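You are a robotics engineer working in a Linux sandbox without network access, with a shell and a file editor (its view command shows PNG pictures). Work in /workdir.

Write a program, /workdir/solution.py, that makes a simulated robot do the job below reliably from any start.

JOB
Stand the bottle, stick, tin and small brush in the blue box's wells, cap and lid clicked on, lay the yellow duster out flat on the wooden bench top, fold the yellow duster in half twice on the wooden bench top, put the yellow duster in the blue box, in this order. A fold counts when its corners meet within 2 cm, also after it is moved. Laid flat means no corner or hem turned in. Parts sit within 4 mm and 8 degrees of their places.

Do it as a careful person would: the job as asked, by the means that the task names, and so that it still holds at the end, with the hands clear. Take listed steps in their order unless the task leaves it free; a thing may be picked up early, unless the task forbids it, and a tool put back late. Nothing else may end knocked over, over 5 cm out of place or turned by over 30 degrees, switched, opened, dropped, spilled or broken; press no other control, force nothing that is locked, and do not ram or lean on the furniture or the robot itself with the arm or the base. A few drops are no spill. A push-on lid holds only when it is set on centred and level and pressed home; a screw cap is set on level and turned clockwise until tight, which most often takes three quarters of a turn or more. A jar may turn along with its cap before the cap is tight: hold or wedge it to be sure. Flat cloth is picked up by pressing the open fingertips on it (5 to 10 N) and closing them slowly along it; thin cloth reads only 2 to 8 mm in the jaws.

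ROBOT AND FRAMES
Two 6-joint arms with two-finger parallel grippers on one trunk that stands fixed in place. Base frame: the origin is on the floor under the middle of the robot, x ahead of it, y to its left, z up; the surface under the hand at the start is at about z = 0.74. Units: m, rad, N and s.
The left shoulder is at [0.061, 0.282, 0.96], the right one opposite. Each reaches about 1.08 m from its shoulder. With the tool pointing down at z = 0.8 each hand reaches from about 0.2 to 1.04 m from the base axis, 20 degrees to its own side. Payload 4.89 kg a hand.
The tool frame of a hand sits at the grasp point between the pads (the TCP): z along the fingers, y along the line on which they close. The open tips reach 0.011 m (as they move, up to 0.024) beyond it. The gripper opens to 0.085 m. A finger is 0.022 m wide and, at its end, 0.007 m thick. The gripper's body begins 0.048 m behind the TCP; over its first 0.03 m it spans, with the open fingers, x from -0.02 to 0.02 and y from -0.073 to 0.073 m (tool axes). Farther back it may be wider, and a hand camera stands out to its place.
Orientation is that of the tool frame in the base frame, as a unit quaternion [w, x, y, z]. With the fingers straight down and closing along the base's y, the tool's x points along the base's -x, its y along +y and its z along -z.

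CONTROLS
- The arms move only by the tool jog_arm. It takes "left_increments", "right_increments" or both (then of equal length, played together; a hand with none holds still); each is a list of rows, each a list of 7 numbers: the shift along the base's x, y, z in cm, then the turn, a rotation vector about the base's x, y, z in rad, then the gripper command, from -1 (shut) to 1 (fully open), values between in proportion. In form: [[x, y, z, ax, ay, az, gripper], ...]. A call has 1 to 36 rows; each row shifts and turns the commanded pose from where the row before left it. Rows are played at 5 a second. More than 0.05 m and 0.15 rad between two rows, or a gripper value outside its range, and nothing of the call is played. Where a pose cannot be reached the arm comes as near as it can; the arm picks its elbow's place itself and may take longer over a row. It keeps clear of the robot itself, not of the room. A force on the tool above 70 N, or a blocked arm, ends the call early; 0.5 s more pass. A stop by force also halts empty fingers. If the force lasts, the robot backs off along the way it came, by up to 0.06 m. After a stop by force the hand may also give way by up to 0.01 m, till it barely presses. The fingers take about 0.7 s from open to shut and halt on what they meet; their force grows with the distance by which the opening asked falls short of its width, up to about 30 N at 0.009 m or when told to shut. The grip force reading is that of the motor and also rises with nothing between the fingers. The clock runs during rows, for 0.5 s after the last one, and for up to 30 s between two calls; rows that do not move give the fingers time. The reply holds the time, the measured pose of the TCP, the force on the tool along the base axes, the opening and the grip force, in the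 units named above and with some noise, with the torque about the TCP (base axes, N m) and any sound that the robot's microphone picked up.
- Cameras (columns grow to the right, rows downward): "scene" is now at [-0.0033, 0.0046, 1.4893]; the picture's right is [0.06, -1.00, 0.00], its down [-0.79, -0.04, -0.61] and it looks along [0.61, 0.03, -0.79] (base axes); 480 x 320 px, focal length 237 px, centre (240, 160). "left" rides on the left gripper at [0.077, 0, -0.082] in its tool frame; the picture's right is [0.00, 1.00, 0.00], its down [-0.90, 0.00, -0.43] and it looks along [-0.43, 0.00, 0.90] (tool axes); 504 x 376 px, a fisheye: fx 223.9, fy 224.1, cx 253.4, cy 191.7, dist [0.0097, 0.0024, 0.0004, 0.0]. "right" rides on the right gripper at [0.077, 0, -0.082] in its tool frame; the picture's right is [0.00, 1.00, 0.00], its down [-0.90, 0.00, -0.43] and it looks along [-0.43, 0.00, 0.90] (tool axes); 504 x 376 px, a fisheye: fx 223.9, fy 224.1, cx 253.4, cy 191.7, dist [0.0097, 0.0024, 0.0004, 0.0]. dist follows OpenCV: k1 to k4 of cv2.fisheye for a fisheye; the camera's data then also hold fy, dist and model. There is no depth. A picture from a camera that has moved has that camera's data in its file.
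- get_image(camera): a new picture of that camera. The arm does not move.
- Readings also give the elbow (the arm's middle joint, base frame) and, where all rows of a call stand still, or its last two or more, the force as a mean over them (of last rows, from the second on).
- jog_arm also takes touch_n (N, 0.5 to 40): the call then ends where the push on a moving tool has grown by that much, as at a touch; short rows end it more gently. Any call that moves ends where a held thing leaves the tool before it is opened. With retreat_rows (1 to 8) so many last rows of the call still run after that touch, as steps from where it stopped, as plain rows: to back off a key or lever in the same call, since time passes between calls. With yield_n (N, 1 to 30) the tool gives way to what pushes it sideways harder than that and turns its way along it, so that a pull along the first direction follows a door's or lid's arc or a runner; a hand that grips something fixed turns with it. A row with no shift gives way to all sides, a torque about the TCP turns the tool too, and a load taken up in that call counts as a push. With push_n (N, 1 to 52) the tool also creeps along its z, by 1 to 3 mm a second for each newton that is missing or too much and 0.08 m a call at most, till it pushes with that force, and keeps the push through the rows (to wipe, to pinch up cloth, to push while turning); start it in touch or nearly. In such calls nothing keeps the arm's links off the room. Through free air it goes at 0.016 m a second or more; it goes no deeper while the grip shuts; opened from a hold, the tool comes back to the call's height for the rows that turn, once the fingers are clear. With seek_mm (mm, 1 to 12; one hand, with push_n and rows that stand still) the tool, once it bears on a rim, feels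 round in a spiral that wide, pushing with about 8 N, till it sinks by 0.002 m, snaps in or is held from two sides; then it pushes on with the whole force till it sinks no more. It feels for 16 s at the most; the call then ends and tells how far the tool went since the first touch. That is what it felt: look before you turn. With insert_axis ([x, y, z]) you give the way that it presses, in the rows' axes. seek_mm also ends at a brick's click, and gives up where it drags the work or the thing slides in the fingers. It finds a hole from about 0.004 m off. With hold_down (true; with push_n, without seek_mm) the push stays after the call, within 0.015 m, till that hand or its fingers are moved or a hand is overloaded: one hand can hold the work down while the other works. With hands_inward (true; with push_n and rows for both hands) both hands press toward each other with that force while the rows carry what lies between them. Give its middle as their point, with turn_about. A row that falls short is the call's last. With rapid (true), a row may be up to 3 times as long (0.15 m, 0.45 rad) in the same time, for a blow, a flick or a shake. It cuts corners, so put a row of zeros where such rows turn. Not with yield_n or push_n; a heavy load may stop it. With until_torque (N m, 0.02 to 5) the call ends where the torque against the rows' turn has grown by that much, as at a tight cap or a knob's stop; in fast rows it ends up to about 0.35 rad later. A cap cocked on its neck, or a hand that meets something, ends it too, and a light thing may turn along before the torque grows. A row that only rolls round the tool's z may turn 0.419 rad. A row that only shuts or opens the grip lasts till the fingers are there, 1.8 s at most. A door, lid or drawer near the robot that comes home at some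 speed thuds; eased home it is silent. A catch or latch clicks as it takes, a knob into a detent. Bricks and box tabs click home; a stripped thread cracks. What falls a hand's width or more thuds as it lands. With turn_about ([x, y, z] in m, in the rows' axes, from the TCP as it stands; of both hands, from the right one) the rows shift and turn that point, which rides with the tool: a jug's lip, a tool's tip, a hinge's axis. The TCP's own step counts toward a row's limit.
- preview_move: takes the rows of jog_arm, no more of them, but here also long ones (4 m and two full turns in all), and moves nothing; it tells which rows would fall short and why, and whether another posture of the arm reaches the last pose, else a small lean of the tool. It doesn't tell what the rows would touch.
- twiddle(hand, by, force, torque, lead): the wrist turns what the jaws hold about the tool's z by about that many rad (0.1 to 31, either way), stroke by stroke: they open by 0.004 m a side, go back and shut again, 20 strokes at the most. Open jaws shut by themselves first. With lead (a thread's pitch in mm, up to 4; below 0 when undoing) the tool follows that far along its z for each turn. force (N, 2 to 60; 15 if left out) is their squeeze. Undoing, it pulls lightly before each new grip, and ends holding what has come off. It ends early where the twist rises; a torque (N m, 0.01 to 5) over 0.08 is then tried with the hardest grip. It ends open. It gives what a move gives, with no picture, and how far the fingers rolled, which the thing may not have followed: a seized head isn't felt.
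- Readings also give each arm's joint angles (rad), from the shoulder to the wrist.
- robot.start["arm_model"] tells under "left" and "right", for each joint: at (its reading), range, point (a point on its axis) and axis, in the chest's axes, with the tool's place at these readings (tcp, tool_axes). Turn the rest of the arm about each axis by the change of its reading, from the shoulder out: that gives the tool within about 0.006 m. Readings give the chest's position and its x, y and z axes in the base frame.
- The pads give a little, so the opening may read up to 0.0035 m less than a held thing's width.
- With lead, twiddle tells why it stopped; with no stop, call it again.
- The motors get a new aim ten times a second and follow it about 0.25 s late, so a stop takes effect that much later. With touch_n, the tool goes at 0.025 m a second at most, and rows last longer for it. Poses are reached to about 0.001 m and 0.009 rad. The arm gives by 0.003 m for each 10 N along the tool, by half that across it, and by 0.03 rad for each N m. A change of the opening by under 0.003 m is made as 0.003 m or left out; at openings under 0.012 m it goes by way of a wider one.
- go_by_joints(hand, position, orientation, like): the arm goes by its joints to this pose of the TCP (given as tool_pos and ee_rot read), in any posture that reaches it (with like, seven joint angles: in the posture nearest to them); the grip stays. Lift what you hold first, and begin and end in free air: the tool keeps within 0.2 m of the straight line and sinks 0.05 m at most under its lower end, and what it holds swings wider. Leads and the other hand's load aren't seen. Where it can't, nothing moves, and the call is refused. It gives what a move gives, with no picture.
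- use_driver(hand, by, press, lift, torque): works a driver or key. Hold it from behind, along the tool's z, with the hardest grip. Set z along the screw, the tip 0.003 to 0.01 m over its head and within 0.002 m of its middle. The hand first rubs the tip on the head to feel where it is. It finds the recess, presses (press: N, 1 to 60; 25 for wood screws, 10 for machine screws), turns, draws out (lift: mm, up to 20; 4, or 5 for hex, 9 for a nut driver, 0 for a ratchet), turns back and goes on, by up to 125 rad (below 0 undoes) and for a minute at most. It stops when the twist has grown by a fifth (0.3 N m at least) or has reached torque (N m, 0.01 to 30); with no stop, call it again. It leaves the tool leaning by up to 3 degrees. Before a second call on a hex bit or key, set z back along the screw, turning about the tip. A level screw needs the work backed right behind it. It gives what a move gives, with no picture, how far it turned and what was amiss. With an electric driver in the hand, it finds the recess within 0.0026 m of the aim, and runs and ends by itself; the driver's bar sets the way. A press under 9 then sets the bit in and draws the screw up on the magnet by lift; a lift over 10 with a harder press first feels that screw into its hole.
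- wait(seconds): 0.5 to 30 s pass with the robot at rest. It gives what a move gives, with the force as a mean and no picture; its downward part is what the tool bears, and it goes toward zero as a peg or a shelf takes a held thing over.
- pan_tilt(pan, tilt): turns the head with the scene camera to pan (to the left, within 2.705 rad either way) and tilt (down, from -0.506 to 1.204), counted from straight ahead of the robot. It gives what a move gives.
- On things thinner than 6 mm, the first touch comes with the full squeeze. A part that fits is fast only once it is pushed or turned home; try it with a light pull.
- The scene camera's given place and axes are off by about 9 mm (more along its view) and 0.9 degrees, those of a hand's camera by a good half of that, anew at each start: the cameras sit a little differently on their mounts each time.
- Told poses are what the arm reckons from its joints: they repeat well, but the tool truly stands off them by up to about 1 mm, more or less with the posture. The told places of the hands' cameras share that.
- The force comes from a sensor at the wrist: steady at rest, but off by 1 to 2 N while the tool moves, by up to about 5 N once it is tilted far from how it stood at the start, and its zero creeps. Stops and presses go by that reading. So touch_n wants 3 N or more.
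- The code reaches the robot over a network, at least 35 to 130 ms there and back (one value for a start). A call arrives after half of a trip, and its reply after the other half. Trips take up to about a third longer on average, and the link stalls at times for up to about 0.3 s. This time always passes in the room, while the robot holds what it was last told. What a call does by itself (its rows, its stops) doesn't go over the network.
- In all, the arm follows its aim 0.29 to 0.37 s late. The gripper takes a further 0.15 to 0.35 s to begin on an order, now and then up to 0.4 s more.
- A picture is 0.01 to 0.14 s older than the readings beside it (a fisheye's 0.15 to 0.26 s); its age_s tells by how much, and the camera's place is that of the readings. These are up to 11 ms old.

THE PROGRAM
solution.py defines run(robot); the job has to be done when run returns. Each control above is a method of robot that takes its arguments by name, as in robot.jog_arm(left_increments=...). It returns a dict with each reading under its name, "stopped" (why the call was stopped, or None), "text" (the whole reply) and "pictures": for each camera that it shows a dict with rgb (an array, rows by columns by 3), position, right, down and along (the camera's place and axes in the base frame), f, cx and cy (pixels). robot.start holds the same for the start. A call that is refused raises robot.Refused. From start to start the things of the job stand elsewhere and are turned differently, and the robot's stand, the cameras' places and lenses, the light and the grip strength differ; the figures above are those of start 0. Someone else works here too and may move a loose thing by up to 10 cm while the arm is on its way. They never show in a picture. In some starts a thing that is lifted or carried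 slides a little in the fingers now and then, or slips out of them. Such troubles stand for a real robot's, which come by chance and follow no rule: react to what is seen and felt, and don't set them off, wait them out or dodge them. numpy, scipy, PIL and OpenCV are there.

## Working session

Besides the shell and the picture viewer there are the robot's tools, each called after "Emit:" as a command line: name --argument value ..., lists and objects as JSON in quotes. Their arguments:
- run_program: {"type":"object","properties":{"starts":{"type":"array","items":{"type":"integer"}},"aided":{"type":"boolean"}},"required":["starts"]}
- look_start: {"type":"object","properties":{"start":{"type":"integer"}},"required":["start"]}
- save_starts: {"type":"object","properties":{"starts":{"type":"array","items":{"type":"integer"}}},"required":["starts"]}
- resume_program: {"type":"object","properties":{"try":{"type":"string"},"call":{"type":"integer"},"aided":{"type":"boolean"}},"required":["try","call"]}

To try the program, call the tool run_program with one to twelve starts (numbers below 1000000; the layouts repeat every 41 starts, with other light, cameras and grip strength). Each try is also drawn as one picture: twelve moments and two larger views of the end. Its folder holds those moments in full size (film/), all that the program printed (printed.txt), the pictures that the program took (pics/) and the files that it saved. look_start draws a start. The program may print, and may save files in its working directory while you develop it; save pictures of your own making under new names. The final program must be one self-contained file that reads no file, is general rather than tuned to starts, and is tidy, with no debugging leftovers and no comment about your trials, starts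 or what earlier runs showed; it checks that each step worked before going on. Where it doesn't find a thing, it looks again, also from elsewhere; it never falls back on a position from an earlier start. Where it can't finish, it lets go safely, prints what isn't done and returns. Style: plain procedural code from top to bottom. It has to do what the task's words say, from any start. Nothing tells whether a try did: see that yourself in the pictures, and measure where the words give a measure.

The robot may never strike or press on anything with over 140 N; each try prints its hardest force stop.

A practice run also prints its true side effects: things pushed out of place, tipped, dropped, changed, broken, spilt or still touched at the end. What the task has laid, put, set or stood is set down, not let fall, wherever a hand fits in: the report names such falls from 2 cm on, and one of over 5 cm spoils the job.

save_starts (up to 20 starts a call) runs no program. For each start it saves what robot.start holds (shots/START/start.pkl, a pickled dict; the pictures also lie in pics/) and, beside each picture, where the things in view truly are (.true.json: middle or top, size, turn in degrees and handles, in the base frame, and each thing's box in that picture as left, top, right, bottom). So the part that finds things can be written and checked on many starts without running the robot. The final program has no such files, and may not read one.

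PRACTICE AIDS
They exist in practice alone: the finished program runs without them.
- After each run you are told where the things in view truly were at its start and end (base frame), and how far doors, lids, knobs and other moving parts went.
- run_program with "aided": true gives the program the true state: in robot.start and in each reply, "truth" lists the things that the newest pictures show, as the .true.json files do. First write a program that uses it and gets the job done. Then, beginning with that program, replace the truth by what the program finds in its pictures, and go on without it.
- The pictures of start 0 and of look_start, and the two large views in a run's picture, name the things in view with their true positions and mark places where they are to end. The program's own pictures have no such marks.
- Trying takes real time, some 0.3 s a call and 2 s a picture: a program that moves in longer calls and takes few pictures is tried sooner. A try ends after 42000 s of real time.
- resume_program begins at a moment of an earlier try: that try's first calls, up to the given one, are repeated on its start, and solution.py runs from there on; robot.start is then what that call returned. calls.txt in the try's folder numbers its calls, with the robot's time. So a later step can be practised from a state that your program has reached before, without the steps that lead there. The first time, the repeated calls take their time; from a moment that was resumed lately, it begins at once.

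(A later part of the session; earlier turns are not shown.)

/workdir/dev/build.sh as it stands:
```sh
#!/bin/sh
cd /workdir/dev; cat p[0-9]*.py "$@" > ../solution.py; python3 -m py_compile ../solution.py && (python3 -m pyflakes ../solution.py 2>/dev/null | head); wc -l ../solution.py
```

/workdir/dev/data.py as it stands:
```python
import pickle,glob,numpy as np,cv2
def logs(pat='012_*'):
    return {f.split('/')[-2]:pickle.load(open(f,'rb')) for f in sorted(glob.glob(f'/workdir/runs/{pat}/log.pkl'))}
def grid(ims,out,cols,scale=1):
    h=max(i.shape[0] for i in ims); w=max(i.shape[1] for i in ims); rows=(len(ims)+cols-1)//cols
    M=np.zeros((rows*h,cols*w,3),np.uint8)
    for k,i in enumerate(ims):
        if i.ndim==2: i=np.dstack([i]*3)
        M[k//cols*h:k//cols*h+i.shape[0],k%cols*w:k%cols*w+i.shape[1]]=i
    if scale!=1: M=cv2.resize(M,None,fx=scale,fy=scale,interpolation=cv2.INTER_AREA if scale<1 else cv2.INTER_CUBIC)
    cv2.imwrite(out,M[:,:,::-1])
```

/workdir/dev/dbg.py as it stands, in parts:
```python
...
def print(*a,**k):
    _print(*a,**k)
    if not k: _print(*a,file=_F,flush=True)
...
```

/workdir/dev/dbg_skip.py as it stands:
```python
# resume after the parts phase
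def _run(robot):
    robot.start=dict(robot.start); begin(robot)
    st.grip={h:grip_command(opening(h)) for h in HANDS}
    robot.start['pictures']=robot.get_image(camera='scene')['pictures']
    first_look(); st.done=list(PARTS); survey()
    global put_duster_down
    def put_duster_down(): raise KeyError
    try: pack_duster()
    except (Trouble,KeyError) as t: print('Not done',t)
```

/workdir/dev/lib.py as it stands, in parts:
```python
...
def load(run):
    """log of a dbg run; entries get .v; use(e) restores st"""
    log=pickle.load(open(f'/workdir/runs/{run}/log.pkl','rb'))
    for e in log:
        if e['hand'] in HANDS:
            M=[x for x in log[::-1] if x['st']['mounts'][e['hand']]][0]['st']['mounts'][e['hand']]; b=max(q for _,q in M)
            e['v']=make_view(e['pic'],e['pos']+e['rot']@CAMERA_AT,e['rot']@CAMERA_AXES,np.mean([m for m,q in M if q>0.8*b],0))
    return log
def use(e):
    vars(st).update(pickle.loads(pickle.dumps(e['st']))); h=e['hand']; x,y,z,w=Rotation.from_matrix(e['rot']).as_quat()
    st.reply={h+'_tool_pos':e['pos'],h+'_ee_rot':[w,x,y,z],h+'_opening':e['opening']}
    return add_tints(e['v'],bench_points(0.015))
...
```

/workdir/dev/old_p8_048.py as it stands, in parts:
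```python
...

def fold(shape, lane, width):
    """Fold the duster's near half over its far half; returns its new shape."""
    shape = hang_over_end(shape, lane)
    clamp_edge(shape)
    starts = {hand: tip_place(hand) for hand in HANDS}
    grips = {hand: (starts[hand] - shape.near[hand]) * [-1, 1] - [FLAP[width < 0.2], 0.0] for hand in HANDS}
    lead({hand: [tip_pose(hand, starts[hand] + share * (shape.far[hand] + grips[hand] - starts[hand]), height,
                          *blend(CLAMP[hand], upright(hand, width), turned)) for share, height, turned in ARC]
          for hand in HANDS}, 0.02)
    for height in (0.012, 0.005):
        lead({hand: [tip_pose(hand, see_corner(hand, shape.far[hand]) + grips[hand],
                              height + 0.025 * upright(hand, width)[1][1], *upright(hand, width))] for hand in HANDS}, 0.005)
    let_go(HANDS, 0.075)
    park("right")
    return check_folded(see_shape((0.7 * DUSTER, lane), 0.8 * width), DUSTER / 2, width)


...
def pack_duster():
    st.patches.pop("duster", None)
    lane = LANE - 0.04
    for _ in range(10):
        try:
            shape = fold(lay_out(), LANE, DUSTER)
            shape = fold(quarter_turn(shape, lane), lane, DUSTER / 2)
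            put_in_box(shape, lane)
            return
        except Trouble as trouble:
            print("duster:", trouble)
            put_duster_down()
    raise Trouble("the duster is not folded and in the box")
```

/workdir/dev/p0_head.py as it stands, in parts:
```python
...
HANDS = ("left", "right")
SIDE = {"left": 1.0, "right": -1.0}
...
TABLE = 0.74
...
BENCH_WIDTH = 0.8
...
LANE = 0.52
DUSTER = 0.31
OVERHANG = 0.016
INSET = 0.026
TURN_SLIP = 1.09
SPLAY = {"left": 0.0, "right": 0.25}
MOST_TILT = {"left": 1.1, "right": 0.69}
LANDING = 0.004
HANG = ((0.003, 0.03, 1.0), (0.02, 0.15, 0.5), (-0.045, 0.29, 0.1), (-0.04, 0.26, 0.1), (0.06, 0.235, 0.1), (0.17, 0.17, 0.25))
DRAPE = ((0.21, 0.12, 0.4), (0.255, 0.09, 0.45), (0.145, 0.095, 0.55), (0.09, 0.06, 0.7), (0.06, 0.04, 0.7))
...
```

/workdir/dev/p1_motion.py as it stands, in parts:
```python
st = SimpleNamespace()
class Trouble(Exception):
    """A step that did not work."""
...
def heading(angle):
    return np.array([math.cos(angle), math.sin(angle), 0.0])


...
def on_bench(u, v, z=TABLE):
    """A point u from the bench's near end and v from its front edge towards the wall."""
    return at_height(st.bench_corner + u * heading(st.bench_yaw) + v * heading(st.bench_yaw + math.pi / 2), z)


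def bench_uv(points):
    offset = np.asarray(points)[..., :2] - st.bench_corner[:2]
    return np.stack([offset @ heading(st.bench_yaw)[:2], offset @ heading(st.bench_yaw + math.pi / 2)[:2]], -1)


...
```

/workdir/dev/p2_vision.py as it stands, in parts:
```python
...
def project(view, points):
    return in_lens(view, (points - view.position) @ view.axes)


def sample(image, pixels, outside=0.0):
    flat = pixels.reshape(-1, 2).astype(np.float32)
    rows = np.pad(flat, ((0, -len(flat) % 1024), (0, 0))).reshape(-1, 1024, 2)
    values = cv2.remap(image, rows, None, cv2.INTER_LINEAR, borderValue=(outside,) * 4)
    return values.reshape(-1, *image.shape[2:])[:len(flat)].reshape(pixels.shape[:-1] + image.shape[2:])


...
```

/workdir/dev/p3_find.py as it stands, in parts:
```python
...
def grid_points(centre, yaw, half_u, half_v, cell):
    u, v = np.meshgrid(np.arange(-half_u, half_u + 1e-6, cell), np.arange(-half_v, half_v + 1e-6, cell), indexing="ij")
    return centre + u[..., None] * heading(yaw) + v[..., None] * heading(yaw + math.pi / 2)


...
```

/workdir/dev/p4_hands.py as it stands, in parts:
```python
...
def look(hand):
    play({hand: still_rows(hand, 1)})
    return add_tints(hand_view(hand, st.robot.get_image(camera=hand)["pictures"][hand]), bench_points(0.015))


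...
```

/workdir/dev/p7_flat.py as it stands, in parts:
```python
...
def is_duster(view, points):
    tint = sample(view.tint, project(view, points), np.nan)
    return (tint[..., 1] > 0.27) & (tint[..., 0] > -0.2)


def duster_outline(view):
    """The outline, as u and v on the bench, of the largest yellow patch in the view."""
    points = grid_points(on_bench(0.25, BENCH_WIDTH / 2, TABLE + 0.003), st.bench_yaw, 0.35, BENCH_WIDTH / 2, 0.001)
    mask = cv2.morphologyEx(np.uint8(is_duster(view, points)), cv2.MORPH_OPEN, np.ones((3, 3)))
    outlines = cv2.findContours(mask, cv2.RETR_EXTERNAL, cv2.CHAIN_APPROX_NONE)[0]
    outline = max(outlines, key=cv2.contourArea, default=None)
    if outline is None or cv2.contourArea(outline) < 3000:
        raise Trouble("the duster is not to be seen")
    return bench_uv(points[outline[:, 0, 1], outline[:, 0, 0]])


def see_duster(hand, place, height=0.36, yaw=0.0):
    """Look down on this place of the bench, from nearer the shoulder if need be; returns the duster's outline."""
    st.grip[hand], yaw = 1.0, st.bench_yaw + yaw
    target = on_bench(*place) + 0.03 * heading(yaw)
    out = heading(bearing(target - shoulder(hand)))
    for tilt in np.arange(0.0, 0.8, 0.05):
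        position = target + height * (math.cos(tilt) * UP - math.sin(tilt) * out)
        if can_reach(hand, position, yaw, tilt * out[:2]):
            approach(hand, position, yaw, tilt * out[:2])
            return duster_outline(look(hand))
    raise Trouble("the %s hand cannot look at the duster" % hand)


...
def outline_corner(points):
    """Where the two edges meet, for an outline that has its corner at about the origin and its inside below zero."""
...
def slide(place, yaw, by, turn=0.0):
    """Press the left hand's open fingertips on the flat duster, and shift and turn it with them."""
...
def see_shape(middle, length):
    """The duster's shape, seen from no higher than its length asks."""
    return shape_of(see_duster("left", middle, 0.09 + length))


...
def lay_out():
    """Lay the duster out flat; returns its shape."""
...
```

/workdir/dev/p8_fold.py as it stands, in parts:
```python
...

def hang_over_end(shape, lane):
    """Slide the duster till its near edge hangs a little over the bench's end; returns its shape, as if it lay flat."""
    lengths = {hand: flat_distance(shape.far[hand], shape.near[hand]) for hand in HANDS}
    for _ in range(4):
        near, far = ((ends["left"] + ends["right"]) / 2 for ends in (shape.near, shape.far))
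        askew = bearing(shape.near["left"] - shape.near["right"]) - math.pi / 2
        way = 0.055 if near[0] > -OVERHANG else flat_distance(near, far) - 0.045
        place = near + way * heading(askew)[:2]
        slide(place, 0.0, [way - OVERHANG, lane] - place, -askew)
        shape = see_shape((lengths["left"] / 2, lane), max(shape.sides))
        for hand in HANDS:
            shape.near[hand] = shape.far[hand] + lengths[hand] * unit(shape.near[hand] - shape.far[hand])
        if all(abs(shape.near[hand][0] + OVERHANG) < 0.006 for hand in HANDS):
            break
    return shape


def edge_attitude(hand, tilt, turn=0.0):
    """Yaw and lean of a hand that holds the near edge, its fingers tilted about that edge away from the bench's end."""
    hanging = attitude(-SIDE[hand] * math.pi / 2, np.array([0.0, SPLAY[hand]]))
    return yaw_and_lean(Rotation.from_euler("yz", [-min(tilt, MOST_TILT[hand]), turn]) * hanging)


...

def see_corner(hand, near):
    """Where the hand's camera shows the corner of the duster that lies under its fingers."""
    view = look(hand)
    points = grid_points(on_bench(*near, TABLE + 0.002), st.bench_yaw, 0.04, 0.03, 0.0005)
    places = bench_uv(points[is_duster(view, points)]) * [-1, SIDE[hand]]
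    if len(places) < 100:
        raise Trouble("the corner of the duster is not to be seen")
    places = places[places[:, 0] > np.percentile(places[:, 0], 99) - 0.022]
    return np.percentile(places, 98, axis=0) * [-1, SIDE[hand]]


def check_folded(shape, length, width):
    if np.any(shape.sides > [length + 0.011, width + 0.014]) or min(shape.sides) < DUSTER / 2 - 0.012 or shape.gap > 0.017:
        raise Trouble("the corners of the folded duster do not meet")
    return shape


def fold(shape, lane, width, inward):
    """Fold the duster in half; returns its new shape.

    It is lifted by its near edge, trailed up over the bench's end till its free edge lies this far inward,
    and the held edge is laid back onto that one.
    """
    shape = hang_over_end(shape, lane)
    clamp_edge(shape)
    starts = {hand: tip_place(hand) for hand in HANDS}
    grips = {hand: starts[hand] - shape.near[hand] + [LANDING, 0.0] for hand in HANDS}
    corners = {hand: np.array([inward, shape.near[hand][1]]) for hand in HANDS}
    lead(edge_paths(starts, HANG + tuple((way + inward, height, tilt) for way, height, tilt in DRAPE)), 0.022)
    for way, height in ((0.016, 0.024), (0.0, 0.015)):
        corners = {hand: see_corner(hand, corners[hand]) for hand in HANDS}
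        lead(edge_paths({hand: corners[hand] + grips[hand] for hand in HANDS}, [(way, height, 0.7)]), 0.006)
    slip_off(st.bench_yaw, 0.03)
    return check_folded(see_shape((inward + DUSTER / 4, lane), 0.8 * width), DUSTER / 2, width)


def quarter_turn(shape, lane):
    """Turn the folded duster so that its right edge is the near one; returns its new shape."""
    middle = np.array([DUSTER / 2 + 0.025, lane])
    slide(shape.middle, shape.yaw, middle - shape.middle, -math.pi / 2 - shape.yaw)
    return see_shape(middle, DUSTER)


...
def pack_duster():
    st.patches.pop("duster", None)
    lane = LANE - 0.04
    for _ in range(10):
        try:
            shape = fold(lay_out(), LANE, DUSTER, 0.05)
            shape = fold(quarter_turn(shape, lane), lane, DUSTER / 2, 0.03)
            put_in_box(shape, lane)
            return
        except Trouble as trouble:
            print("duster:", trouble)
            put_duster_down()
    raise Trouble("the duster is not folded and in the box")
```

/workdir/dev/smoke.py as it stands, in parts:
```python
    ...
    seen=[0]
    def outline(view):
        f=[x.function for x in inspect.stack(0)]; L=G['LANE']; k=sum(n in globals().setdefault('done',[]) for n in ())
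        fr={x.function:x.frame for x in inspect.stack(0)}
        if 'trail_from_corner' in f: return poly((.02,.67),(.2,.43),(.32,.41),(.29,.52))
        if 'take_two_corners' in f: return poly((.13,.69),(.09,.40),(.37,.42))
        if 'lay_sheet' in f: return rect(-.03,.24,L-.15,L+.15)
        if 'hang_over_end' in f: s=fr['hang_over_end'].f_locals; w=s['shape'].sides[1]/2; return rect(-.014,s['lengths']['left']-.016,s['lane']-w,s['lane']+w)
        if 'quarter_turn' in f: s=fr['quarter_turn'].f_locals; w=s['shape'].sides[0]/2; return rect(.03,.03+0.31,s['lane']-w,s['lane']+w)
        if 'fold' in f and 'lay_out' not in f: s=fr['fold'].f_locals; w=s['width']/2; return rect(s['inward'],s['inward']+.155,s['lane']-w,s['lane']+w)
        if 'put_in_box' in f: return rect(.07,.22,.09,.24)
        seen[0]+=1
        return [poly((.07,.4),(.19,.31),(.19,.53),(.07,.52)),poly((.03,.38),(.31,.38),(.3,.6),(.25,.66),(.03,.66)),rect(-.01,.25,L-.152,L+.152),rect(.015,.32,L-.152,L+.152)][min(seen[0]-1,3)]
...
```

View /tmp/m.png

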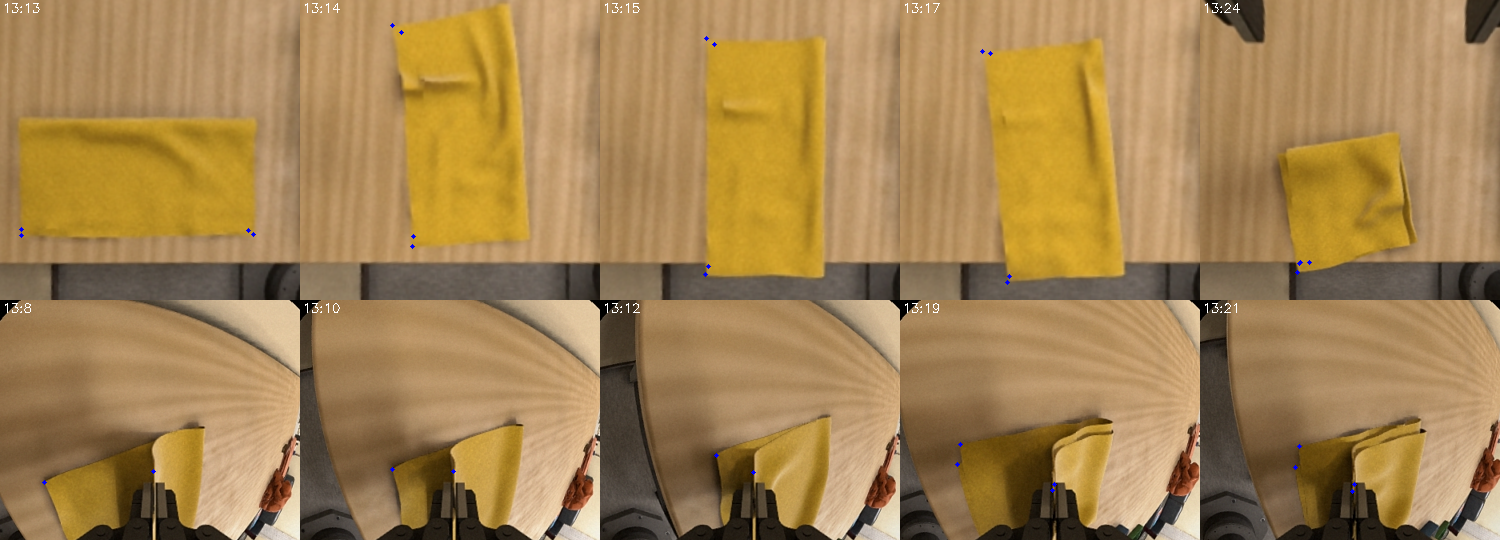

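```bash
cd /workdir/dev; python3 - <<'E'
s=open('p7_flat.py').read()
s=s.replace('''def duster_outline(view):
    """The outline, as u and v on the bench, of the largest yellow patch in the view."""
    points = grid_points(on_bench(0.25, BENCH_WIDTH / 2, TABLE + 0.003), st.bench_yaw, 0.35, BENCH_WIDTH / 2, 0.001)
''','''def duster_outline(view, middle=(0.25, BENCH_WIDTH / 2), reach=(0.35, BENCH_WIDTH / 2)):
    """The outline, as u and v on the bench, of the largest yellow patch that the view shows round about a place."""
    points = grid_points(on_bench(*middle, TABLE + 0.003), st.bench_yaw, *reach, 0.001)
''').replace("cv2.contourArea(outline) < 3000","cv2.contourArea(outline) < 800")
open('p7_flat.py','w').write(s)

s=open('p8_fold.py').read()
a=s.index('def hang_over_end'); b=s.index('def edge_attitude')
s=s[:a]+'''def pull(shape, near, lane):
    """Draw the duster, by the edge that leads, till it lies square in the lane with its near edge at this u."""
    length, along = shape.sides[0], heading(shape.yaw)[:2]
    way = math.copysign(length / 2 - 0.05, near + length / 2 - shape.middle[0])
    place = shape.middle + way * along
    slide(place, 0.0, [near + length / 2 + way, lane] - place, -shape.yaw)


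def hang_over_end(shape, lane):
    """Slide the duster till its near edge hangs a little over the bench's end; returns its shape, as if it lay flat."""
    length = shape.sides[0]
    for _ in range(4):
        pull(shape, -OVERHANG, lane)
        shape = see_shape((length / 2, lane), max(shape.sides))
        drooping = np.array([max(0.0, length - shape.sides[0] - 0.003), 0.0])
        shape.middle, shape.sides = shape.middle - drooping / 2, shape.sides + drooping
        shape.near = {hand: shape.near[hand] - drooping for hand in HANDS}
        if all(abs(shape.near[hand][0] + OVERHANG) < 0.0075 for hand in HANDS):
            break
    return shape


'''+s[b:]
a=s.index('def see_corner'); b=s.index('def check_folded')
s=s[:a]+'''def see_corner(hand, near):
    """Where the hand's camera shows the corner of the duster that lies under its fingers."""
    outward = np.array([-1, SIDE[hand]])
    outline = duster_outline(look(hand), near, (0.055, 0.055)) * outward
    tip = outline[np.argmax(outline.sum(1))]
    return (tip + outline_corner(outline - tip)) * outward


'''+s[b:]
s=s.replace("def fold(shape, lane, width, inward):","def fold(shape, lane, width):")
s=s.replace('''trailed up over the bench's end till its free edge lies this far inward,
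    and the held edge''','''trailed up over the bench's end till its free edge lies on the top,
    and the held edge''')
s=s.replace("np.array([inward, shape.near[hand][1]])","np.array([0.035, shape.near[hand][1]])")
s=s.replace("HANG + tuple((way + inward, height, tilt) for way, height, tilt in DRAPE)","DRAPE")
s=s.replace("see_shape((inward + DUSTER / 4, lane)","see_shape((0.035 + DUSTER / 4, lane)")
s=s.replace('''    slide(shape.middle, shape.yaw, middle - shape.middle, -math.pi / 2 - shape.yaw)
''','''    pull(shape, middle[0] - shape.sides[0] / 2, lane)
    slide(middle, 0.0, np.zeros(2), -math.pi / 2)
''')
s=s.replace("fold(lay_out(), LANE, DUSTER, 0.05)","fold(lay_out(), LANE, DUSTER)").replace("lane, DUSTER / 2, 0.03)","lane, DUSTER / 2)")
open('p8_fold.py','w').write(s)

s=open('p0_head.py').read()
a=s.index('HANG ='); b=s.index('SCOOP =')
s=s[:a]+'''DRAPE = ((0.003, 0.03, 1.0), (0.02, 0.15, 0.5), (-0.045, 0.29, 0.1), (-0.04, 0.26, 0.1), (0.06, 0.235, 0.1), (0.17, 0.17, 0.25),
         (0.255, 0.12, 0.4), (0.297, 0.09, 0.45), (0.185, 0.095, 0.55), (0.13, 0.06, 0.7), (0.095, 0.04, 0.7))
'''+s[b:]
open('p0_head.py','w').write(s)
s=open('smoke.py').read()
s=s.replace("rect(s['inward'],s['inward']+.155,","rect(.035,.19,").replace("s['lengths']['left']-.016","s['length']-.016").replace("def outline(view):","def outline(view,*a):")
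open('smoke.py','w').write(s)
E
cat lib.py; ./build.sh; python3 smoke.py 0 39
cat > t22.py <<'E'
from lib import *
import lib
G=see_corner.__globals__
for r in sys.argv[1:]:
    for i,e in enumerate(load(r)):
        if 'see_corner' in e['tag']:
            v=use(e); h=e['hand']; G['look']=lambda h:v
            C=np.array([[*bench_uv(np.array(c)),c[2]-TABLE] for c in e['truth']['yellow duster']['own_corners']]); C=C[C[:,2]<0.02]
            tip=bench_uv(e['pos']); near=np.array([0.035,tip[1]+SIDE[h]*0.026])
            print(r,i,h,(1000*see_corner(h,near)).round(),(1000*C[np.abs(C[:,1]-near[1])<0.05]).round().tolist())
E
python3 t22.py 049_start13
```

```text
import glob,pickle,sys
for f in sorted(glob.glob('/workdir/dev/p[0-9]*.py')): exec(compile(open(f).read(),f,'exec'))
from data import logs,grid
np.set_printoptions(suppress=True,linewidth=170,precision=2)
st.mount={c:np.zeros(6) for c in ('left','right','scene')}
def start(s): return pickle.load(open(f'/workdir/shots/{s}/start.pkl','rb'))
def zoom(view,box,k,pts=(),cols=((255,0,0),(0,255,0),(0,255,255))):
    x0,y0,x1,y1=[int(b) for b in box]; im=np.pad(view.rgb,((200,200),(200,200),(0,0)))[y0+200:y1+200,x0+200:x1+200]
    im=np.ascontiguousarray(np.clip(cv2.resize(im,None,fx=k,fy=k,interpolation=cv2.INTER_CUBIC),0,255).astype(np.uint8))
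    for P,c in zip(pts,cols):
        for p in P: cv2.circle(im,tuple(np.round(((p-[x0,y0]+0.5)*k-0.5)*16).astype(int).tolist()),14,c,-1,cv2.LINE_AA,4)
    return im
BIAS=np.zeros(6)
def views(log):
    """entries get .v (calibrated view)"""
    M={}
    for h in HANDS:
        es=[e for e in log if e.get('hand')==h and e['opening']>0.084][:2]
        if es: M[h]=np.mean([find_mount(make_view(e['pic'],np.zeros(3),np.eye(3),np.zeros(6)))[0] for e in es],0)+BIAS
    for e in log:
        p=e['pic']
        if e.get('hand') in HANDS: e['v']=make_view(p,e['pos']+e['rot']@CAMERA_AT,e['rot']@CAMERA_AXES,M[e['hand']])
        else: e['v']=make_view(p,np.array(p['position']),np.array([p['right'],p['down'],p['along']]).T,np.zeros(6))
    return log
def setbench(T):
    b=T['wooden bench top']; st.bench_yaw=a=math.radians(b['yaw'])
    st.bench_corner=np.array(b['top'])-0.75*heading(a)-0.40*heading(a+math.pi/2)
def vlogs():
    import os
    if not os.path.exists('/tmp/vlogs.pkl'): pickle.dump({k:views(l) for k,l in logs().items()},open('/tmp/vlogs.pkl','wb'))
    return pickle.load(open('/tmp/vlogs.pkl','rb'))
TN={'bottle':'cleaner bottle','stick':'filler stick','tin':'wax tin','brush':'seam brush','cap':'bottle cap','lid':'tin lid'}
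def bench_pts(cell=0.02): return grid_points(on_bench(0.35,0.39),st.bench_yaw,0.345,0.38,cell)
def load(run):
    """log of a dbg run; entries get .v; use(e) restores st"""
    log=pickle.load(open(f'/workdir/runs/{run}/log.pkl','rb'))
    for e in log:
        if e['hand'] in HANDS:
            M=[x for x in log[::-1] if x['st']['mounts'][e['hand']]][0]['st']['mounts'][e['hand']]; b=max(q for _,q in M)
            e['v']=make_view(e['pic'],e['pos']+e['rot']@CAMERA_AT,e['rot']@CAMERA_AXES,np.mean([m for m,q in M if q>0.8*b],0))
    return log
def use(e):
    vars(st).update(pickle.loads(pickle.dumps(e['st']))); h=e['hand']; x,y,z,w=Rotation.from_matrix(e['rot']).as_quat()
    st.reply={h+'_tool_pos':e['pos'],h+'_ee_rot':[w,x,y,z],h+'_opening':e['opening']}
    return add_tints(e['v'],bench_points(0.015))
def runs(pat): return [f.split('/')[-2] for f in sorted(glob.glob(f'/workdir/runs/{pat}/log.pkl'))]
1701 ../solution.py
049_start13 8 left [ 37. 673.] [[37.0, 671.0, 4.0]]
049_start13 9 right [ 37. 362.] [[38.0, 361.0, 5.0]]Traceback (most recent call last):
  File "/workdir/dev/smoke.py", line 56, in <module>
    r=Robot(); G['run'](r); print(s,'ok, time',round(r.r['time_s']))
               ~~~~~~~~^^^
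  File "solution.py", line 1697, in run
    pack_duster()
    ~~~~~~~~~~~^^
  File "solution.py", line 1671, in pack_duster
    shape = fold(lay_out(), LANE, DUSTER)
                 ~~~~~~~^^
  File "solution.py", line 1524, in lay_out
    slide(far - [0.045, 0.0], 0.0, [max(DUSTER + 0.022, far[0] + 0.02), LANE] - far, turn)
    ~~~~~^^^^^^^^^^^^^^^^^^^^^^^^^^^^^^^^^^^^^^^^^^^^^^^^^^^^^^^^^^^^^^^^^^^^^^^^^^^^^^^^^
  File "solution.py", line 1484, in slide
    step = [*(100 * by @ plane_axes(st.bench_yaw) / count), 0, 0, 0, TURN_SLIP * turn / count, 1.0]
                                                                     ^^^^^^^^^
NameError: name 'TURN_SLIP' is not defined
Traceback (most recent call last):
  File "/workdir/dev/t22.py", line 10, in <module>
    print(r,i,h,(1000*see_corner(h,near)).round(),(1000*C[np.abs(C[:,1]-near[1])<0.05]).round().tolist())
                      ~~~~~~~~~~^^^^^^^^
  File "/workdir/dev/p8_fold.py", line 78, in see_corner
    outline = duster_outline(look(hand), near, (0.055, 0.055)) * outward
              ~~~~~~~~~~~~~~^^^^^^^^^^^^^^^^^^^^^^^^^^^^^^^^^^
  File "/workdir/dev/p7_flat.py", line 17, in duster_outline
    raise Trouble("the duster is not to be seen")
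lib.Trouble: the duster is not to be seen
```

```bash
cd /workdir/dev; python3 - <<'E'
s=open('p0_head.py').read()
s=s.replace('OVERDRAPE =','''OVERHANG = 0.016
INSET = 0.026
TURN_SLIP = 1.09
SPLAY = {"left": 0.0, "right": 0.25}
MOST_TILT = {"left": 1.1, "right": 0.69}
LANDING = 0.004
DRAPE =''')
open('p0_head.py','w').write(s)
E
sed -n 28,42p p0_head.py; cat p2_vision.py | sed -n 1,75p; python3 - <<'E'
from lib import *
log=load('049_start13')
for i in (8,10,11,19,21,22):
    e=log[i]; v=use(e); C=np.array([bench_uv(np.array(c)) for c in e['truth']['yellow duster']['own_corners'] if c[2]<TABLE+.02]); 
    c=C[np.argmax(C[:,1]*SIDE[e['hand']])] if i<15 or e['hand']=='left' else np.array([.03,.425])
    for d in ((0.012,-0.012),(0.012,-0.03),(-0.015,-0.012),(0.012,0.015)):
        p=grid_points(on_bench(*(c+np.array(d)*[1,SIDE[e['hand']]])),0,.004,.004,.001); t=sample(v.tint,project(v,p),np.nan).reshape(-1,3); print(i,d,t.mean(0),t.std(0),end=' | ')
    print()
E
```

```text
WELL_FLOOR = 0.014
LANE = 0.52
DUSTER = 0.31
OVERHANG = 0.016
INSET = 0.026
TURN_SLIP = 1.09
SPLAY = {"left": 0.0, "right": 0.25}
MOST_TILT = {"left": 1.1, "right": 0.69}
LANDING = 0.004
DRAPE = ((0.003, 0.03, 1.0), (0.02, 0.15, 0.5), (-0.045, 0.29, 0.1), (-0.04, 0.26, 0.1), (0.06, 0.235, 0.1), (0.17, 0.17, 0.25),
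         (0.255, 0.12, 0.4), (0.297, 0.09, 0.45), (0.185, 0.095, 0.55), (0.13, 0.06, 0.7), (0.095, 0.04, 0.7))
SCOOP = ((-0.004, -0.028), (-0.005, -0.016), (-0.011, -0.005), (-0.009, 0.001), (-0.003, 0.002))

# A colour: how its tints (red/green, green/blue, brightness) differ from the wood's, and their tolerances.
WOOD = ((0.0, 0.0, 0.0), (0.07, 0.1, 0.6))


# ---------------------------------------------------------------- pictures

def make_view(picture, position, axes, mount):
    """A picture with its camera's data, corrected for how the camera sits on its mount."""
    return SimpleNamespace(
        rgb=np.asarray(picture["rgb"], np.float32), position=position + axes @ mount[:3],
        axes=axes @ Rotation.from_rotvec(mount[3:]).as_matrix(), dist=picture.get("dist"),
        focal=np.array([picture["f"], picture.get("fy", picture["f"])]),
        centre=np.array([picture["cx"], picture["cy"]]))


def in_lens(view, local):
    """Pixels of points given in the camera's own axes."""
    across = np.hypot(local[..., 0], local[..., 1]) + 1e-12
    if view.dist is None:
        scale = 1 / np.maximum(local[..., 2], 1e-3)
    else:
        angle = np.arctan2(across, local[..., 2])
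        scale = angle * np.polyval([*view.dist[::-1], 1.0], angle ** 2) / across
    return view.centre + view.focal * local[..., :2] * scale[..., None]


def project(view, points):
    return in_lens(view, (points - view.position) @ view.axes)


def sample(image, pixels, outside=0.0):
    flat = pixels.reshape(-1, 2).astype(np.float32)
    rows = np.pad(flat, ((0, -len(flat) % 1024), (0, 0))).reshape(-1, 1024, 2)
    values = cv2.remap(image, rows, None, cv2.INTER_LINEAR, borderValue=(outside,) * 4)
    return values.reshape(-1, *image.shape[2:])[:len(flat)].reshape(pixels.shape[:-1] + image.shape[2:])


def edge_profiles(image, pixels, normals, reach):
    """Offsets along the normals, and how fast the image changes at each of them."""
    offsets = np.arange(-reach - 2, reach + 2.01, 0.25)
    line = pixels[:, None] + offsets[:, None] * normals[:, None]
    tangents = (normals[:, ::-1] * [1, -1])[:, None]
    values = np.mean([sample(image, line + side * tangents) for side in (-1.0, 0.0, 1.0)], 0)
    return offsets[8:-8], gaussian_filter1d(values, 3.0, axis=1, order=1)[:, 8:-8] * 4


def search_outline(image, outline, guess, spans, rising):
    """The numbers, each within its span of the guess, that lay the outline on the clearest edges."""
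    pixels, normals = outline(guess)
    moves = np.array([outline(guess + nudge)[0] - pixels for nudge in np.diag(spans) / 100]) * 100
    counts = np.minimum(np.round(np.linalg.norm(moves, axis=2).mean(1) / 1.5), 14).astype(int)
    tries = np.stack(np.meshgrid(*[np.arange(-n, n + 1) / max(n, 1) for n in counts]), -1).reshape(-1, len(guess))
    tried = pixels + np.tensordot(tries, moves, 1)
    light = cv2.GaussianBlur(np.log(image + 8), (0, 0), 1.0)
    change = sample(light, tried + 1.5 * normals) - sample(light, tried - 1.5 * normals)
    clearness = np.tanh(3 * (change.mean(2) if rising else np.linalg.norm(change, axis=2))).mean(1)
    return guess + tries[np.argmax(clearness)] * spans


def fit_outline(image, outline, guess, spans, spread, rising=False):
    """Fit the numbers of outline(numbers) -> (pixels, outward normals) to the image's edges.

    Returns the numbers and the share of the outline under which an edge was found.
    """
    spread = np.add(spread, 1e-5)
    numbers = guess = search_outline(image, outline, np.array(guess, float), np.array(spans, float), rising)
    for reach in (5, 3, 2, 1.5):
        pixels, normals = outline(numbers)
        offsets, slopes = edge_profiles(image, pixels, normals, reach)
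        strength = np.maximum(slopes.mean(2), 0) if rising else np.linalg.norm(slopes, axis=2)
        peak = np.clip(np.argmax(strength * np.exp(-0.3 * (offsets / reach) ** 2), 1), 1, len(offsets) - 2)
        before, at, after = (strength[np.arange(len(peak)), peak + k] for k in (-1, 0, 1))
        found = offsets[peak] + 0.125 * (after - before) / np.maximum(2 * at - before - after, 1e-6)
        weight = np.minimum(at / (np.median(at) + 1e-6), 1.0) * (at > np.maximum(before, after))
        jacobian = np.array([np.sum((outline(numbers + nudge)[0] - pixels) * normals, 1)
                             for nudge in np.diag(spread) / 100]).T * 100
        step = np.zeros(len(numbers))
8 (0.012, -0.012) [ 0.09  0.92 -0.62] [0.01 0.02 0.04] | 8 (0.012, -0.03) [ 0.08  0.78 -0.51] [0.   0.04 0.05] | 8 (-0.015, -0.012) [ 0.04  0.11 -0.34] [0.   0.01 0.03] | 8 (0.012, 0.015) [ 0.09  0.16 -0.65] [0.01 0.02 0.07] | 
10 (0.012, -0.012) [nan nan nan] [nan nan nan] | 10 (0.012, -0.03) [ 0.07  0.61 -0.57] [0.01 0.04 0.03] | 10 (-0.015, -0.012) [ 0.04  0.06 -0.42] [0.01 0.01 0.05] | 10 (0.012, 0.015) [ 0.1   0.2  -0.73] [0.01 0.03 0.07] | 
11 (0.012, -0.012) [ 0.02  0.47 -0.33] [0.   0.02 0.02] | 11 (0.012, -0.03) [ 0.06  0.53 -0.74] [0.01 0.03 0.07] | 11 (-0.015, -0.012) [ 0.04  0.06 -0.47] [0.   0.01 0.02] | 11 (0.012, 0.015) [ 0.01  0.02 -0.26] [0.01 0.01 0.03] | 
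19 (0.012, -0.012) [nan nan nan] [nan nan nan] | 19 (0.012, -0.03) [ 0.08  0.91 -0.71] [0.01 0.04 0.04] | 19 (-0.015, -0.012) [ 0.08  0.16 -0.75] [0.01 0.04 0.08] | 19 (0.012, 0.015) [ 0.07  0.14 -0.57] [0.   0.01 0.03] | 
21 (0.012, -0.012) [nan nan nan] [nan nan nan] | 21 (0.012, -0.03) [nan nan nan] [nan nan nan] | 21 (-0.015, -0.012) [ 0.08  0.18 -0.82] [0.01 0.04 0.06] | 21 (0.012, 0.015) [ 0.03  0.09 -0.31] [0.01 0.01 0.03] | 
22 (0.012, -0.012) [ 0.    0.2  -0.47] [0.01 0.14 0.02] | 22 (0.012, -0.03) [nan nan nan] [nan nan nan] | 22 (-0.015, -0.012) [ 0.03  0.01 -0.57] [0.   0.01 0.05] | 22 (0.012, 0.015) [ 0.04  0.04 -0.44] [0.01 0.01 0.08] | 
```

```bash
cd /workdir/dev; grep -n -A28 "^def add_tints" p3_find.py p2_vision.py | cut -d- -f3- | head -60
```

```text
p3_find.py:11:def add_tints(view, wood_points):
    """Give the view its tints as they differ from the wood's; NaN where the gripper or lens rim hides the scene."""
    tint = tints(cv2.GaussianBlur(view.rgb, (0, 0), 1.0))
    seen = sample(tint, project(view, wood_points), np.nan).reshape(-1, 3)
    wood = np.array([0.16, 0.29, np.percentile(tint[..., 2], 70)])
    for tolerance in (0.16, 0.1, 0.07):
        close = np.linalg.norm((seen - wood) * [1, 1, 0.15], axis=1) < tolerance
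        if close.sum() > 30:
            wood = np.median(seen[close], 0)
    view.tint = (tint - wood).astype(np.float32)
    dark = cv2.connectedComponents(np.uint8(view.tint[..., 2] < -0.95))[1]
    border = np.unique(np.r_[dark[0], dark[-1], dark[:, 0], dark[:, -1]])
    view.tint[cv2.dilate(np.uint8(np.isin(dark, border[border > 0])), np.ones((5, 5))) > 0] = np.nan
    return view


def likeness(view, colour):
    return np.exp(-0.5 * np.sum(((view.tint - colour[0]) / colour[1]) ** 2, -1) ** 2).astype(np.float32)


def grid_points(centre, yaw, half_u, half_v, cell):
    u, v = np.meshgrid(np.arange(-half_u, half_u + 1e-6, cell), np.arange(-half_v, half_v + 1e-6, cell), indexing="ij")
    return centre + u[..., None] * heading(yaw) + v[..., None] * heading(yaw + math.pi / 2)


def placed(points, places, yaws):
    """The points of a thing, for each of its places and yaws."""
    cos, sin = np.cos(yaws)[..., None], np.sin(yaws)[..., None]
    x, y, z = points.T
```

```bash
cd /workdir/dev; python3 - <<'E'
s=open('p3_find.py').read()
s=s.replace("np.uint8(view.tint[..., 2] < -0.95))[1]","np.uint8(view.tint[..., 2] < np.where(view.tint[..., 1] > 0.1, -1.8, -0.95)))[1]")
open('p3_find.py','w').write(s)
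E
python3 t22.py 049_start13; ./build.sh; python3 smoke.py 0 39; grep -n "def tints" -A5 p3_find.py
```

```text
049_start13 8 left [ 37. 673.] [[37.0, 671.0, 4.0]]
049_start13 9 right [ 37. 362.] [[38.0, 361.0, 5.0]]
049_start13 10 left [ 38. 675.] [[37.0, 671.0, 4.0]]
049_start13 11 right [ 39. 361.] [[37.0, 361.0, 4.0]]
049_start13 19 left [ 30. 574.] [[36.0, 574.0, 1.0], [30.0, 559.0, 1.0]]
1707 ../solution.py
  lean added left [-0.028  0.686  0.193] 0.05
0 ok, time 303
  lean added left [-0.028  0.686  0.193] 0.05
39 ok, time 303
5:def tints(rgb):
6-    """Per pixel, the logs of red over green, of green over blue and of the brightness."""
7-    light = np.log(rgb + 8)
8-    return np.stack([light[..., 0] - light[..., 1], light[..., 1] - light[..., 2], light.mean(-1)], -1)
9-
10-Traceback (most recent call last):
  File "/workdir/dev/t22.py", line 10, in <module>
    print(r,i,h,(1000*see_corner(h,near)).round(),(1000*C[np.abs(C[:,1]-near[1])<0.05]).round().tolist())
                      ~~~~~~~~~~^^^^^^^^
  File "/workdir/dev/p8_fold.py", line 78, in see_corner
    outline = duster_outline(look(hand), near, (0.055, 0.055)) * outward
              ~~~~~~~~~~~~~~^^^^^^^^^^^^^^^^^^^^^^^^^^^^^^^^^^
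  File "/workdir/dev/p7_flat.py", line 17, in duster_outline
    raise Trouble("the duster is not to be seen")
lib.Trouble: the duster is not to be seen
```

```bash
cd /workdir/dev; python3 - <<'E'
from lib import *
log=load('049_start13'); ims=[]
for i,c in ((10,(.037,.671)),(11,(.037,.361)),(20,(.03,.425)),(21,(.03,.57)),(22,(.03,.425))):
    e=log[i]; v=use(e); p=grid_points(on_bench(*c,TABLE+.003),st.bench_yaw,.055,.055,.0004); px=project(v,p)
    a=np.clip(sample(v.rgb,px)*1.5,0,255); t=sample(v.tint,px,np.nan)[...,1]; b=np.repeat(np.clip(np.nan_to_num(t)*300+30,0,255)[...,None],3,2); b[np.isnan(t)]=(255,0,0); b[(t>0.25)&(t<0.29)]=(0,255,0)
    ims.append(np.vstack([a[::-1,::-1],b[::-1,::-1]]))
cv2.imwrite('/tmp/m.png',np.hstack(ims).astype(np.uint8)[...,::-1])
E
```

```text
(no output)
```

View /tmp/m.png

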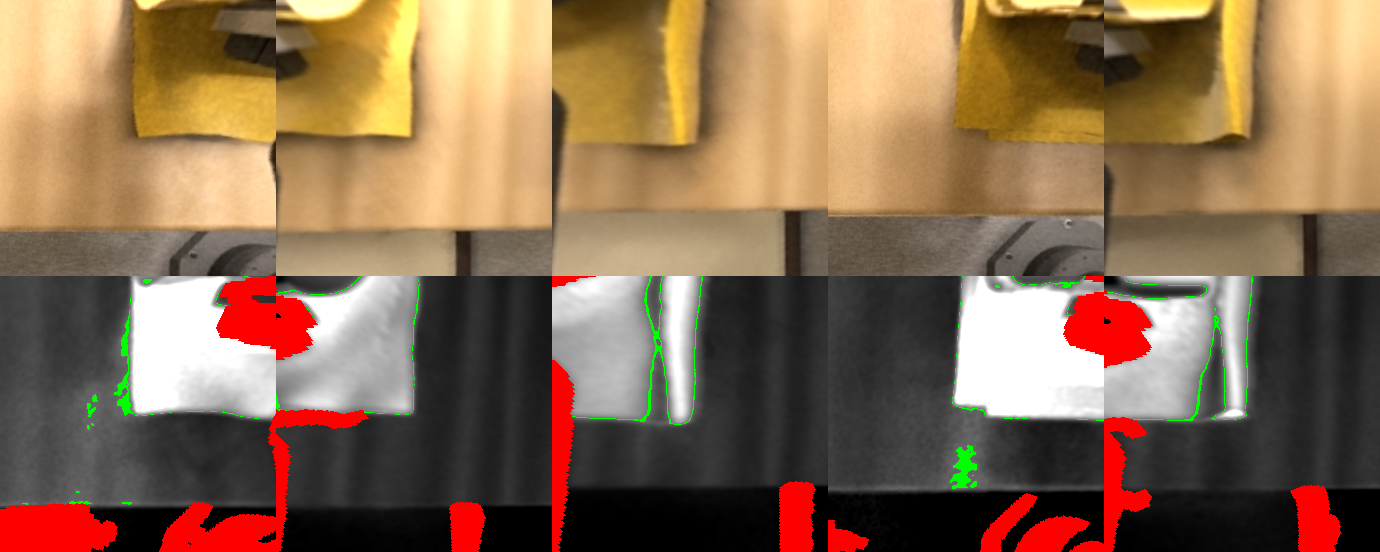

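```bash
cd /workdir/dev; python3 - <<'E'
s=open('p7_flat.py').read()
a=s.index('def duster_outline'); b=s.index('def see_duster')
s=s[:a]+'''def largest_outline(points, marked):
    """The outline, as u and v on the bench, of the largest patch of marked points in a millimetre grid."""
    mask = cv2.morphologyEx(np.uint8(marked), cv2.MORPH_OPEN, np.ones((3, 3)))
    mask = cv2.morphologyEx(mask, cv2.MORPH_CLOSE, cv2.getStructuringElement(cv2.MORPH_ELLIPSE, (15, 15)))
    outline = max(cv2.findContours(mask, cv2.RETR_EXTERNAL, cv2.CHAIN_APPROX_NONE)[0], key=cv2.contourArea, default=None)
    if outline is None or cv2.contourArea(outline) < 600:
        raise Trouble("the duster is not to be seen")
    return bench_uv(points[outline[:, 0, 1], outline[:, 0, 0]])


def duster_outline(view):
    points = grid_points(on_bench(0.25, BENCH_WIDTH / 2, TABLE + 0.003), st.bench_yaw, 0.35, BENCH_WIDTH / 2, 0.001)
    return largest_outline(points, is_duster(view, points))


'''+s[b:]
open('p7_flat.py','w').write(s)
s=open('p8_fold.py').read()
s=s.replace('''    outward = np.array([-1, SIDE[hand]])
    outline = duster_outline(look(hand), near, (0.055, 0.055)) * outward
''','''    view, outward = look(hand), np.array([-1, SIDE[hand]])
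    points = grid_points(on_bench(*near, TABLE + 0.003), st.bench_yaw, 0.06, 0.06, 0.001)
    yellowness = sample(view.tint, project(view, points), np.nan)[..., 1]
    outline = largest_outline(points, yellowness > max(0.27, 0.45 * np.nanpercentile(yellowness, 90))) * outward
''')
open('p8_fold.py','w').write(s)
E
python3 t22.py 049_start13; ./build.sh; python3 smoke.py 0 39;  ./build.sh dbg.py dbg_cloth.py dbg_skip.py
```

```text
049_start13 8 left [ 38. 672.] [[37.0, 671.0, 4.0]]
049_start13 9 right [ 37. 362.] [[38.0, 361.0, 5.0]]
049_start13 10 left [ 39. 674.] [[37.0, 671.0, 4.0]]
049_start13 11 right [ 38. 361.] [[37.0, 361.0, 4.0]]
049_start13 19 left [ 30. 573.] [[36.0, 574.0, 1.0], [30.0, 559.0, 1.0]]
049_start13 20 right [ 33. 423.] []
049_start13 21 left [ 29. 573.] [[36.0, 574.0, 1.0], [30.0, 559.0, 1.0]]
049_start13 22 right [ 28. 424.] []
1713 ../solution.py
  lean added left [-0.028  0.686  0.193] 0.05
0 ok, time 303
  lean added left [-0.028  0.686  0.193] 0.05
39 ok, time 303
1798 ../solution.py
```

```bash
cd /workdir/dev; cut -c1-200 ../runs/048_start2/say.txt | head -16; sed -n '/^def on_ground/,/^def measure_part/p' p3_find.py; python3 - <<'E'
from lib import *
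log=load('048_start2')
idx=[i for i,e in enumerate(log) if 'survey' in e['tag']]; print(idx)
e=log[idx[-5]]; print({k:np.round(v,3).tolist() for k,v in e['st']['mistakes'].items()}, e['truth']['seam brush'])
E
```

```text
start 2 variant brush
  [28] STOP stopped in row 5 (left hand): the held thing left the tool; the commanded pose is now the 
bottle: it slipped out of the fingers
[44 96s p9] see_toppled bottle None {'name': 'cleaner bottle', 'centre': [0.602, 0.221, 0.79], 'size': [0.038, 0.038, 0.1], 'yaw': -51.0, 'tilt': 0, 'foot_top_z': [0.74, 0.84]}
toppled brush True 0
  [139] STOP stopped in row 4 (right hand): the held thing left the tool; the commanded pose is now the
brush: it slipped out of the fingers
[158 323s p29] see_toppled brush None {'name': 'seam brush', 'centre': [0.871, -0.174, 0.757], 'size': [0.055, 0.027, 0.034], 'yaw': 108.0, 'tilt': 180, 'foot_top_z': [0.74, 0.774]}
brush: the brush was not found
[176 377s p34] see_toppled brush None {'name': 'seam brush', 'centre': [0.871, -0.174, 0.757], 'size': [0.055, 0.027, 0.034], 'yaw': 108.0, 'tilt': 180, 'foot_top_z': [0.74, 0.774]}
brush: the brush was not found
[194 426s p39] see_toppled brush None {'name': 'seam brush', 'centre': [0.871, -0.174, 0.757], 'size': [0.055, 0.027, 0.034], 'yaw': 108.0, 'tilt': 180, 'foot_top_z': [0.74, 0.774]}
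brush: the brush was not found
[212 478s p44] see_toppled brush None {'name': 'seam brush', 'centre': [0.871, -0.174, 0.757], 'size': [0.055, 0.027, 0.034], 'yaw': 108.0, 'tilt': 180, 'foot_top_z': [0.74, 0.774]}
brush: the brush was not found
[230 531s p49] see_toppled brush None {'name': 'seam brush', 'centre': [0.871, -0.174, 0.757], 'size': [0.055, 0.027, 0.034], 'yaw': 108.0, 'tilt': 180, 'foot_top_z': [0.74, 0.774]}
def on_ground(points):
    """The points, set on what lies under them: the bench top, the box's floor or its foam."""
    u, v = ((points - st.box) @ heading(st.box_yaw + turn) for turn in (0, math.pi / 2))
    height = np.where((np.abs(u) < BOX[0]) & (np.abs(v) < BOX[1]), np.where(u > FOAM_EDGE, FOAM, 0.004), 0.0)
    return points * [1, 1, 0] + (TABLE + height)[..., None] * UP


def move_box(view, edges, spans, rising):
    place, yaw, quality = fit_level(view, edges, st.box, st.box_yaw, spans, rising)
    if quality > 0.25:
        st.box, st.box_yaw = place, yaw
    return quality > 0.25


def fit_box(view):
    """Correct the box's place from its rim and the edge of its foam; tells whether they fitted."""
    foam = straight_edges([((FOAM_EDGE, -0.11, FOAM), (FOAM_EDGE, 0.11, FOAM), (-1, 0, 0))], 12)
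    return move_box(view, joined(rim(BOX, 0.032, 48), foam), [0.02, 0.02, 0.06], False)


def fit_wells(view):
    """Correct the box's place from its empty wells; tells whether they fitted."""
    wells = [(rim(part.well[1], FOAM), part.well[0]) for name, part in PARTS.items() if part.well and name not in st.done]
    edges = joined(*[(points + [WELL_LINE, v, 0], *rest) for (points, *rest), v in wells])
    return move_box(view, edges, [0.007, 0.007, 0.02], True)


def fit_part(view, name, place, rotation, spans, hidden=0.0):
    """Fit a part's place and rotation to its edges, leaving out what is below the height hidden."""
    part = PARTS[name]
    edges = silhouette(part.tiers, rotation.inv().apply(view.position - place))
    edges = [column[edges[0][:, 2] >= hidden] for column in edges]
    middle = (part.height - part.depth) * UP

    def moved(numbers):
        turned = rotation * Rotation.from_rotvec(numbers[3:])
        return place + rotation.apply(middle + numbers[:3]) - turned.apply(middle), turned

    def outline(numbers):
        foot, turned = moved(numbers)
        return in_picture(lambda points: project(view, foot + turned.apply(points)), *edges)

    image = view.rgb
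    if name == "brush":
        image = cv2.GaussianBlur(100 * ((image[..., [1, 1, 1]] + 8) / (image[..., :1] + 8)) ** 3, (0, 0), 1.0)
    numbers, quality = fit_outline(image, outline, np.zeros(6), spans, np.divide(spans, 3), name == "brush")
    return (*moved(numbers), quality)


def find_part(views, name, places):
    """The best of these places for the part, its yaw there and the score."""
    part = PARTS[name]
    places = places_showing(views, part.colour, places, part.patch[2] - 0.004)
    yaws = np.arange(18) * math.pi / 18 if name == "brush" else [None]
    place, yaw, score = best_place(views, part_pattern(part), places, yaws)
    return place, yaw or 0.0, score


def measure_part(view, name, near, hidden=0.0):
[0, 1, 2, 3, 6, 7, 8, 9, 25, 26, 27, 28, 30, 31, 32, 33, 35, 36, 37, 38, 40, 41, 42, 43, 45, 46, 47, 48, 50, 51, 52, 53, 55, 56, 57, 58, 60, 61, 62, 63]
{'bottle': [], 'stick': [], 'tin': [], 'brush': [], 'cap': [], 'lid': []} {'name': 'seam brush', 'centre': [0.871, -0.174, 0.757], 'size': [0.055, 0.027, 0.034], 'yaw': 108.0, 'tilt': 180, 'foot_top_z': [0.74, 0.774]}
```

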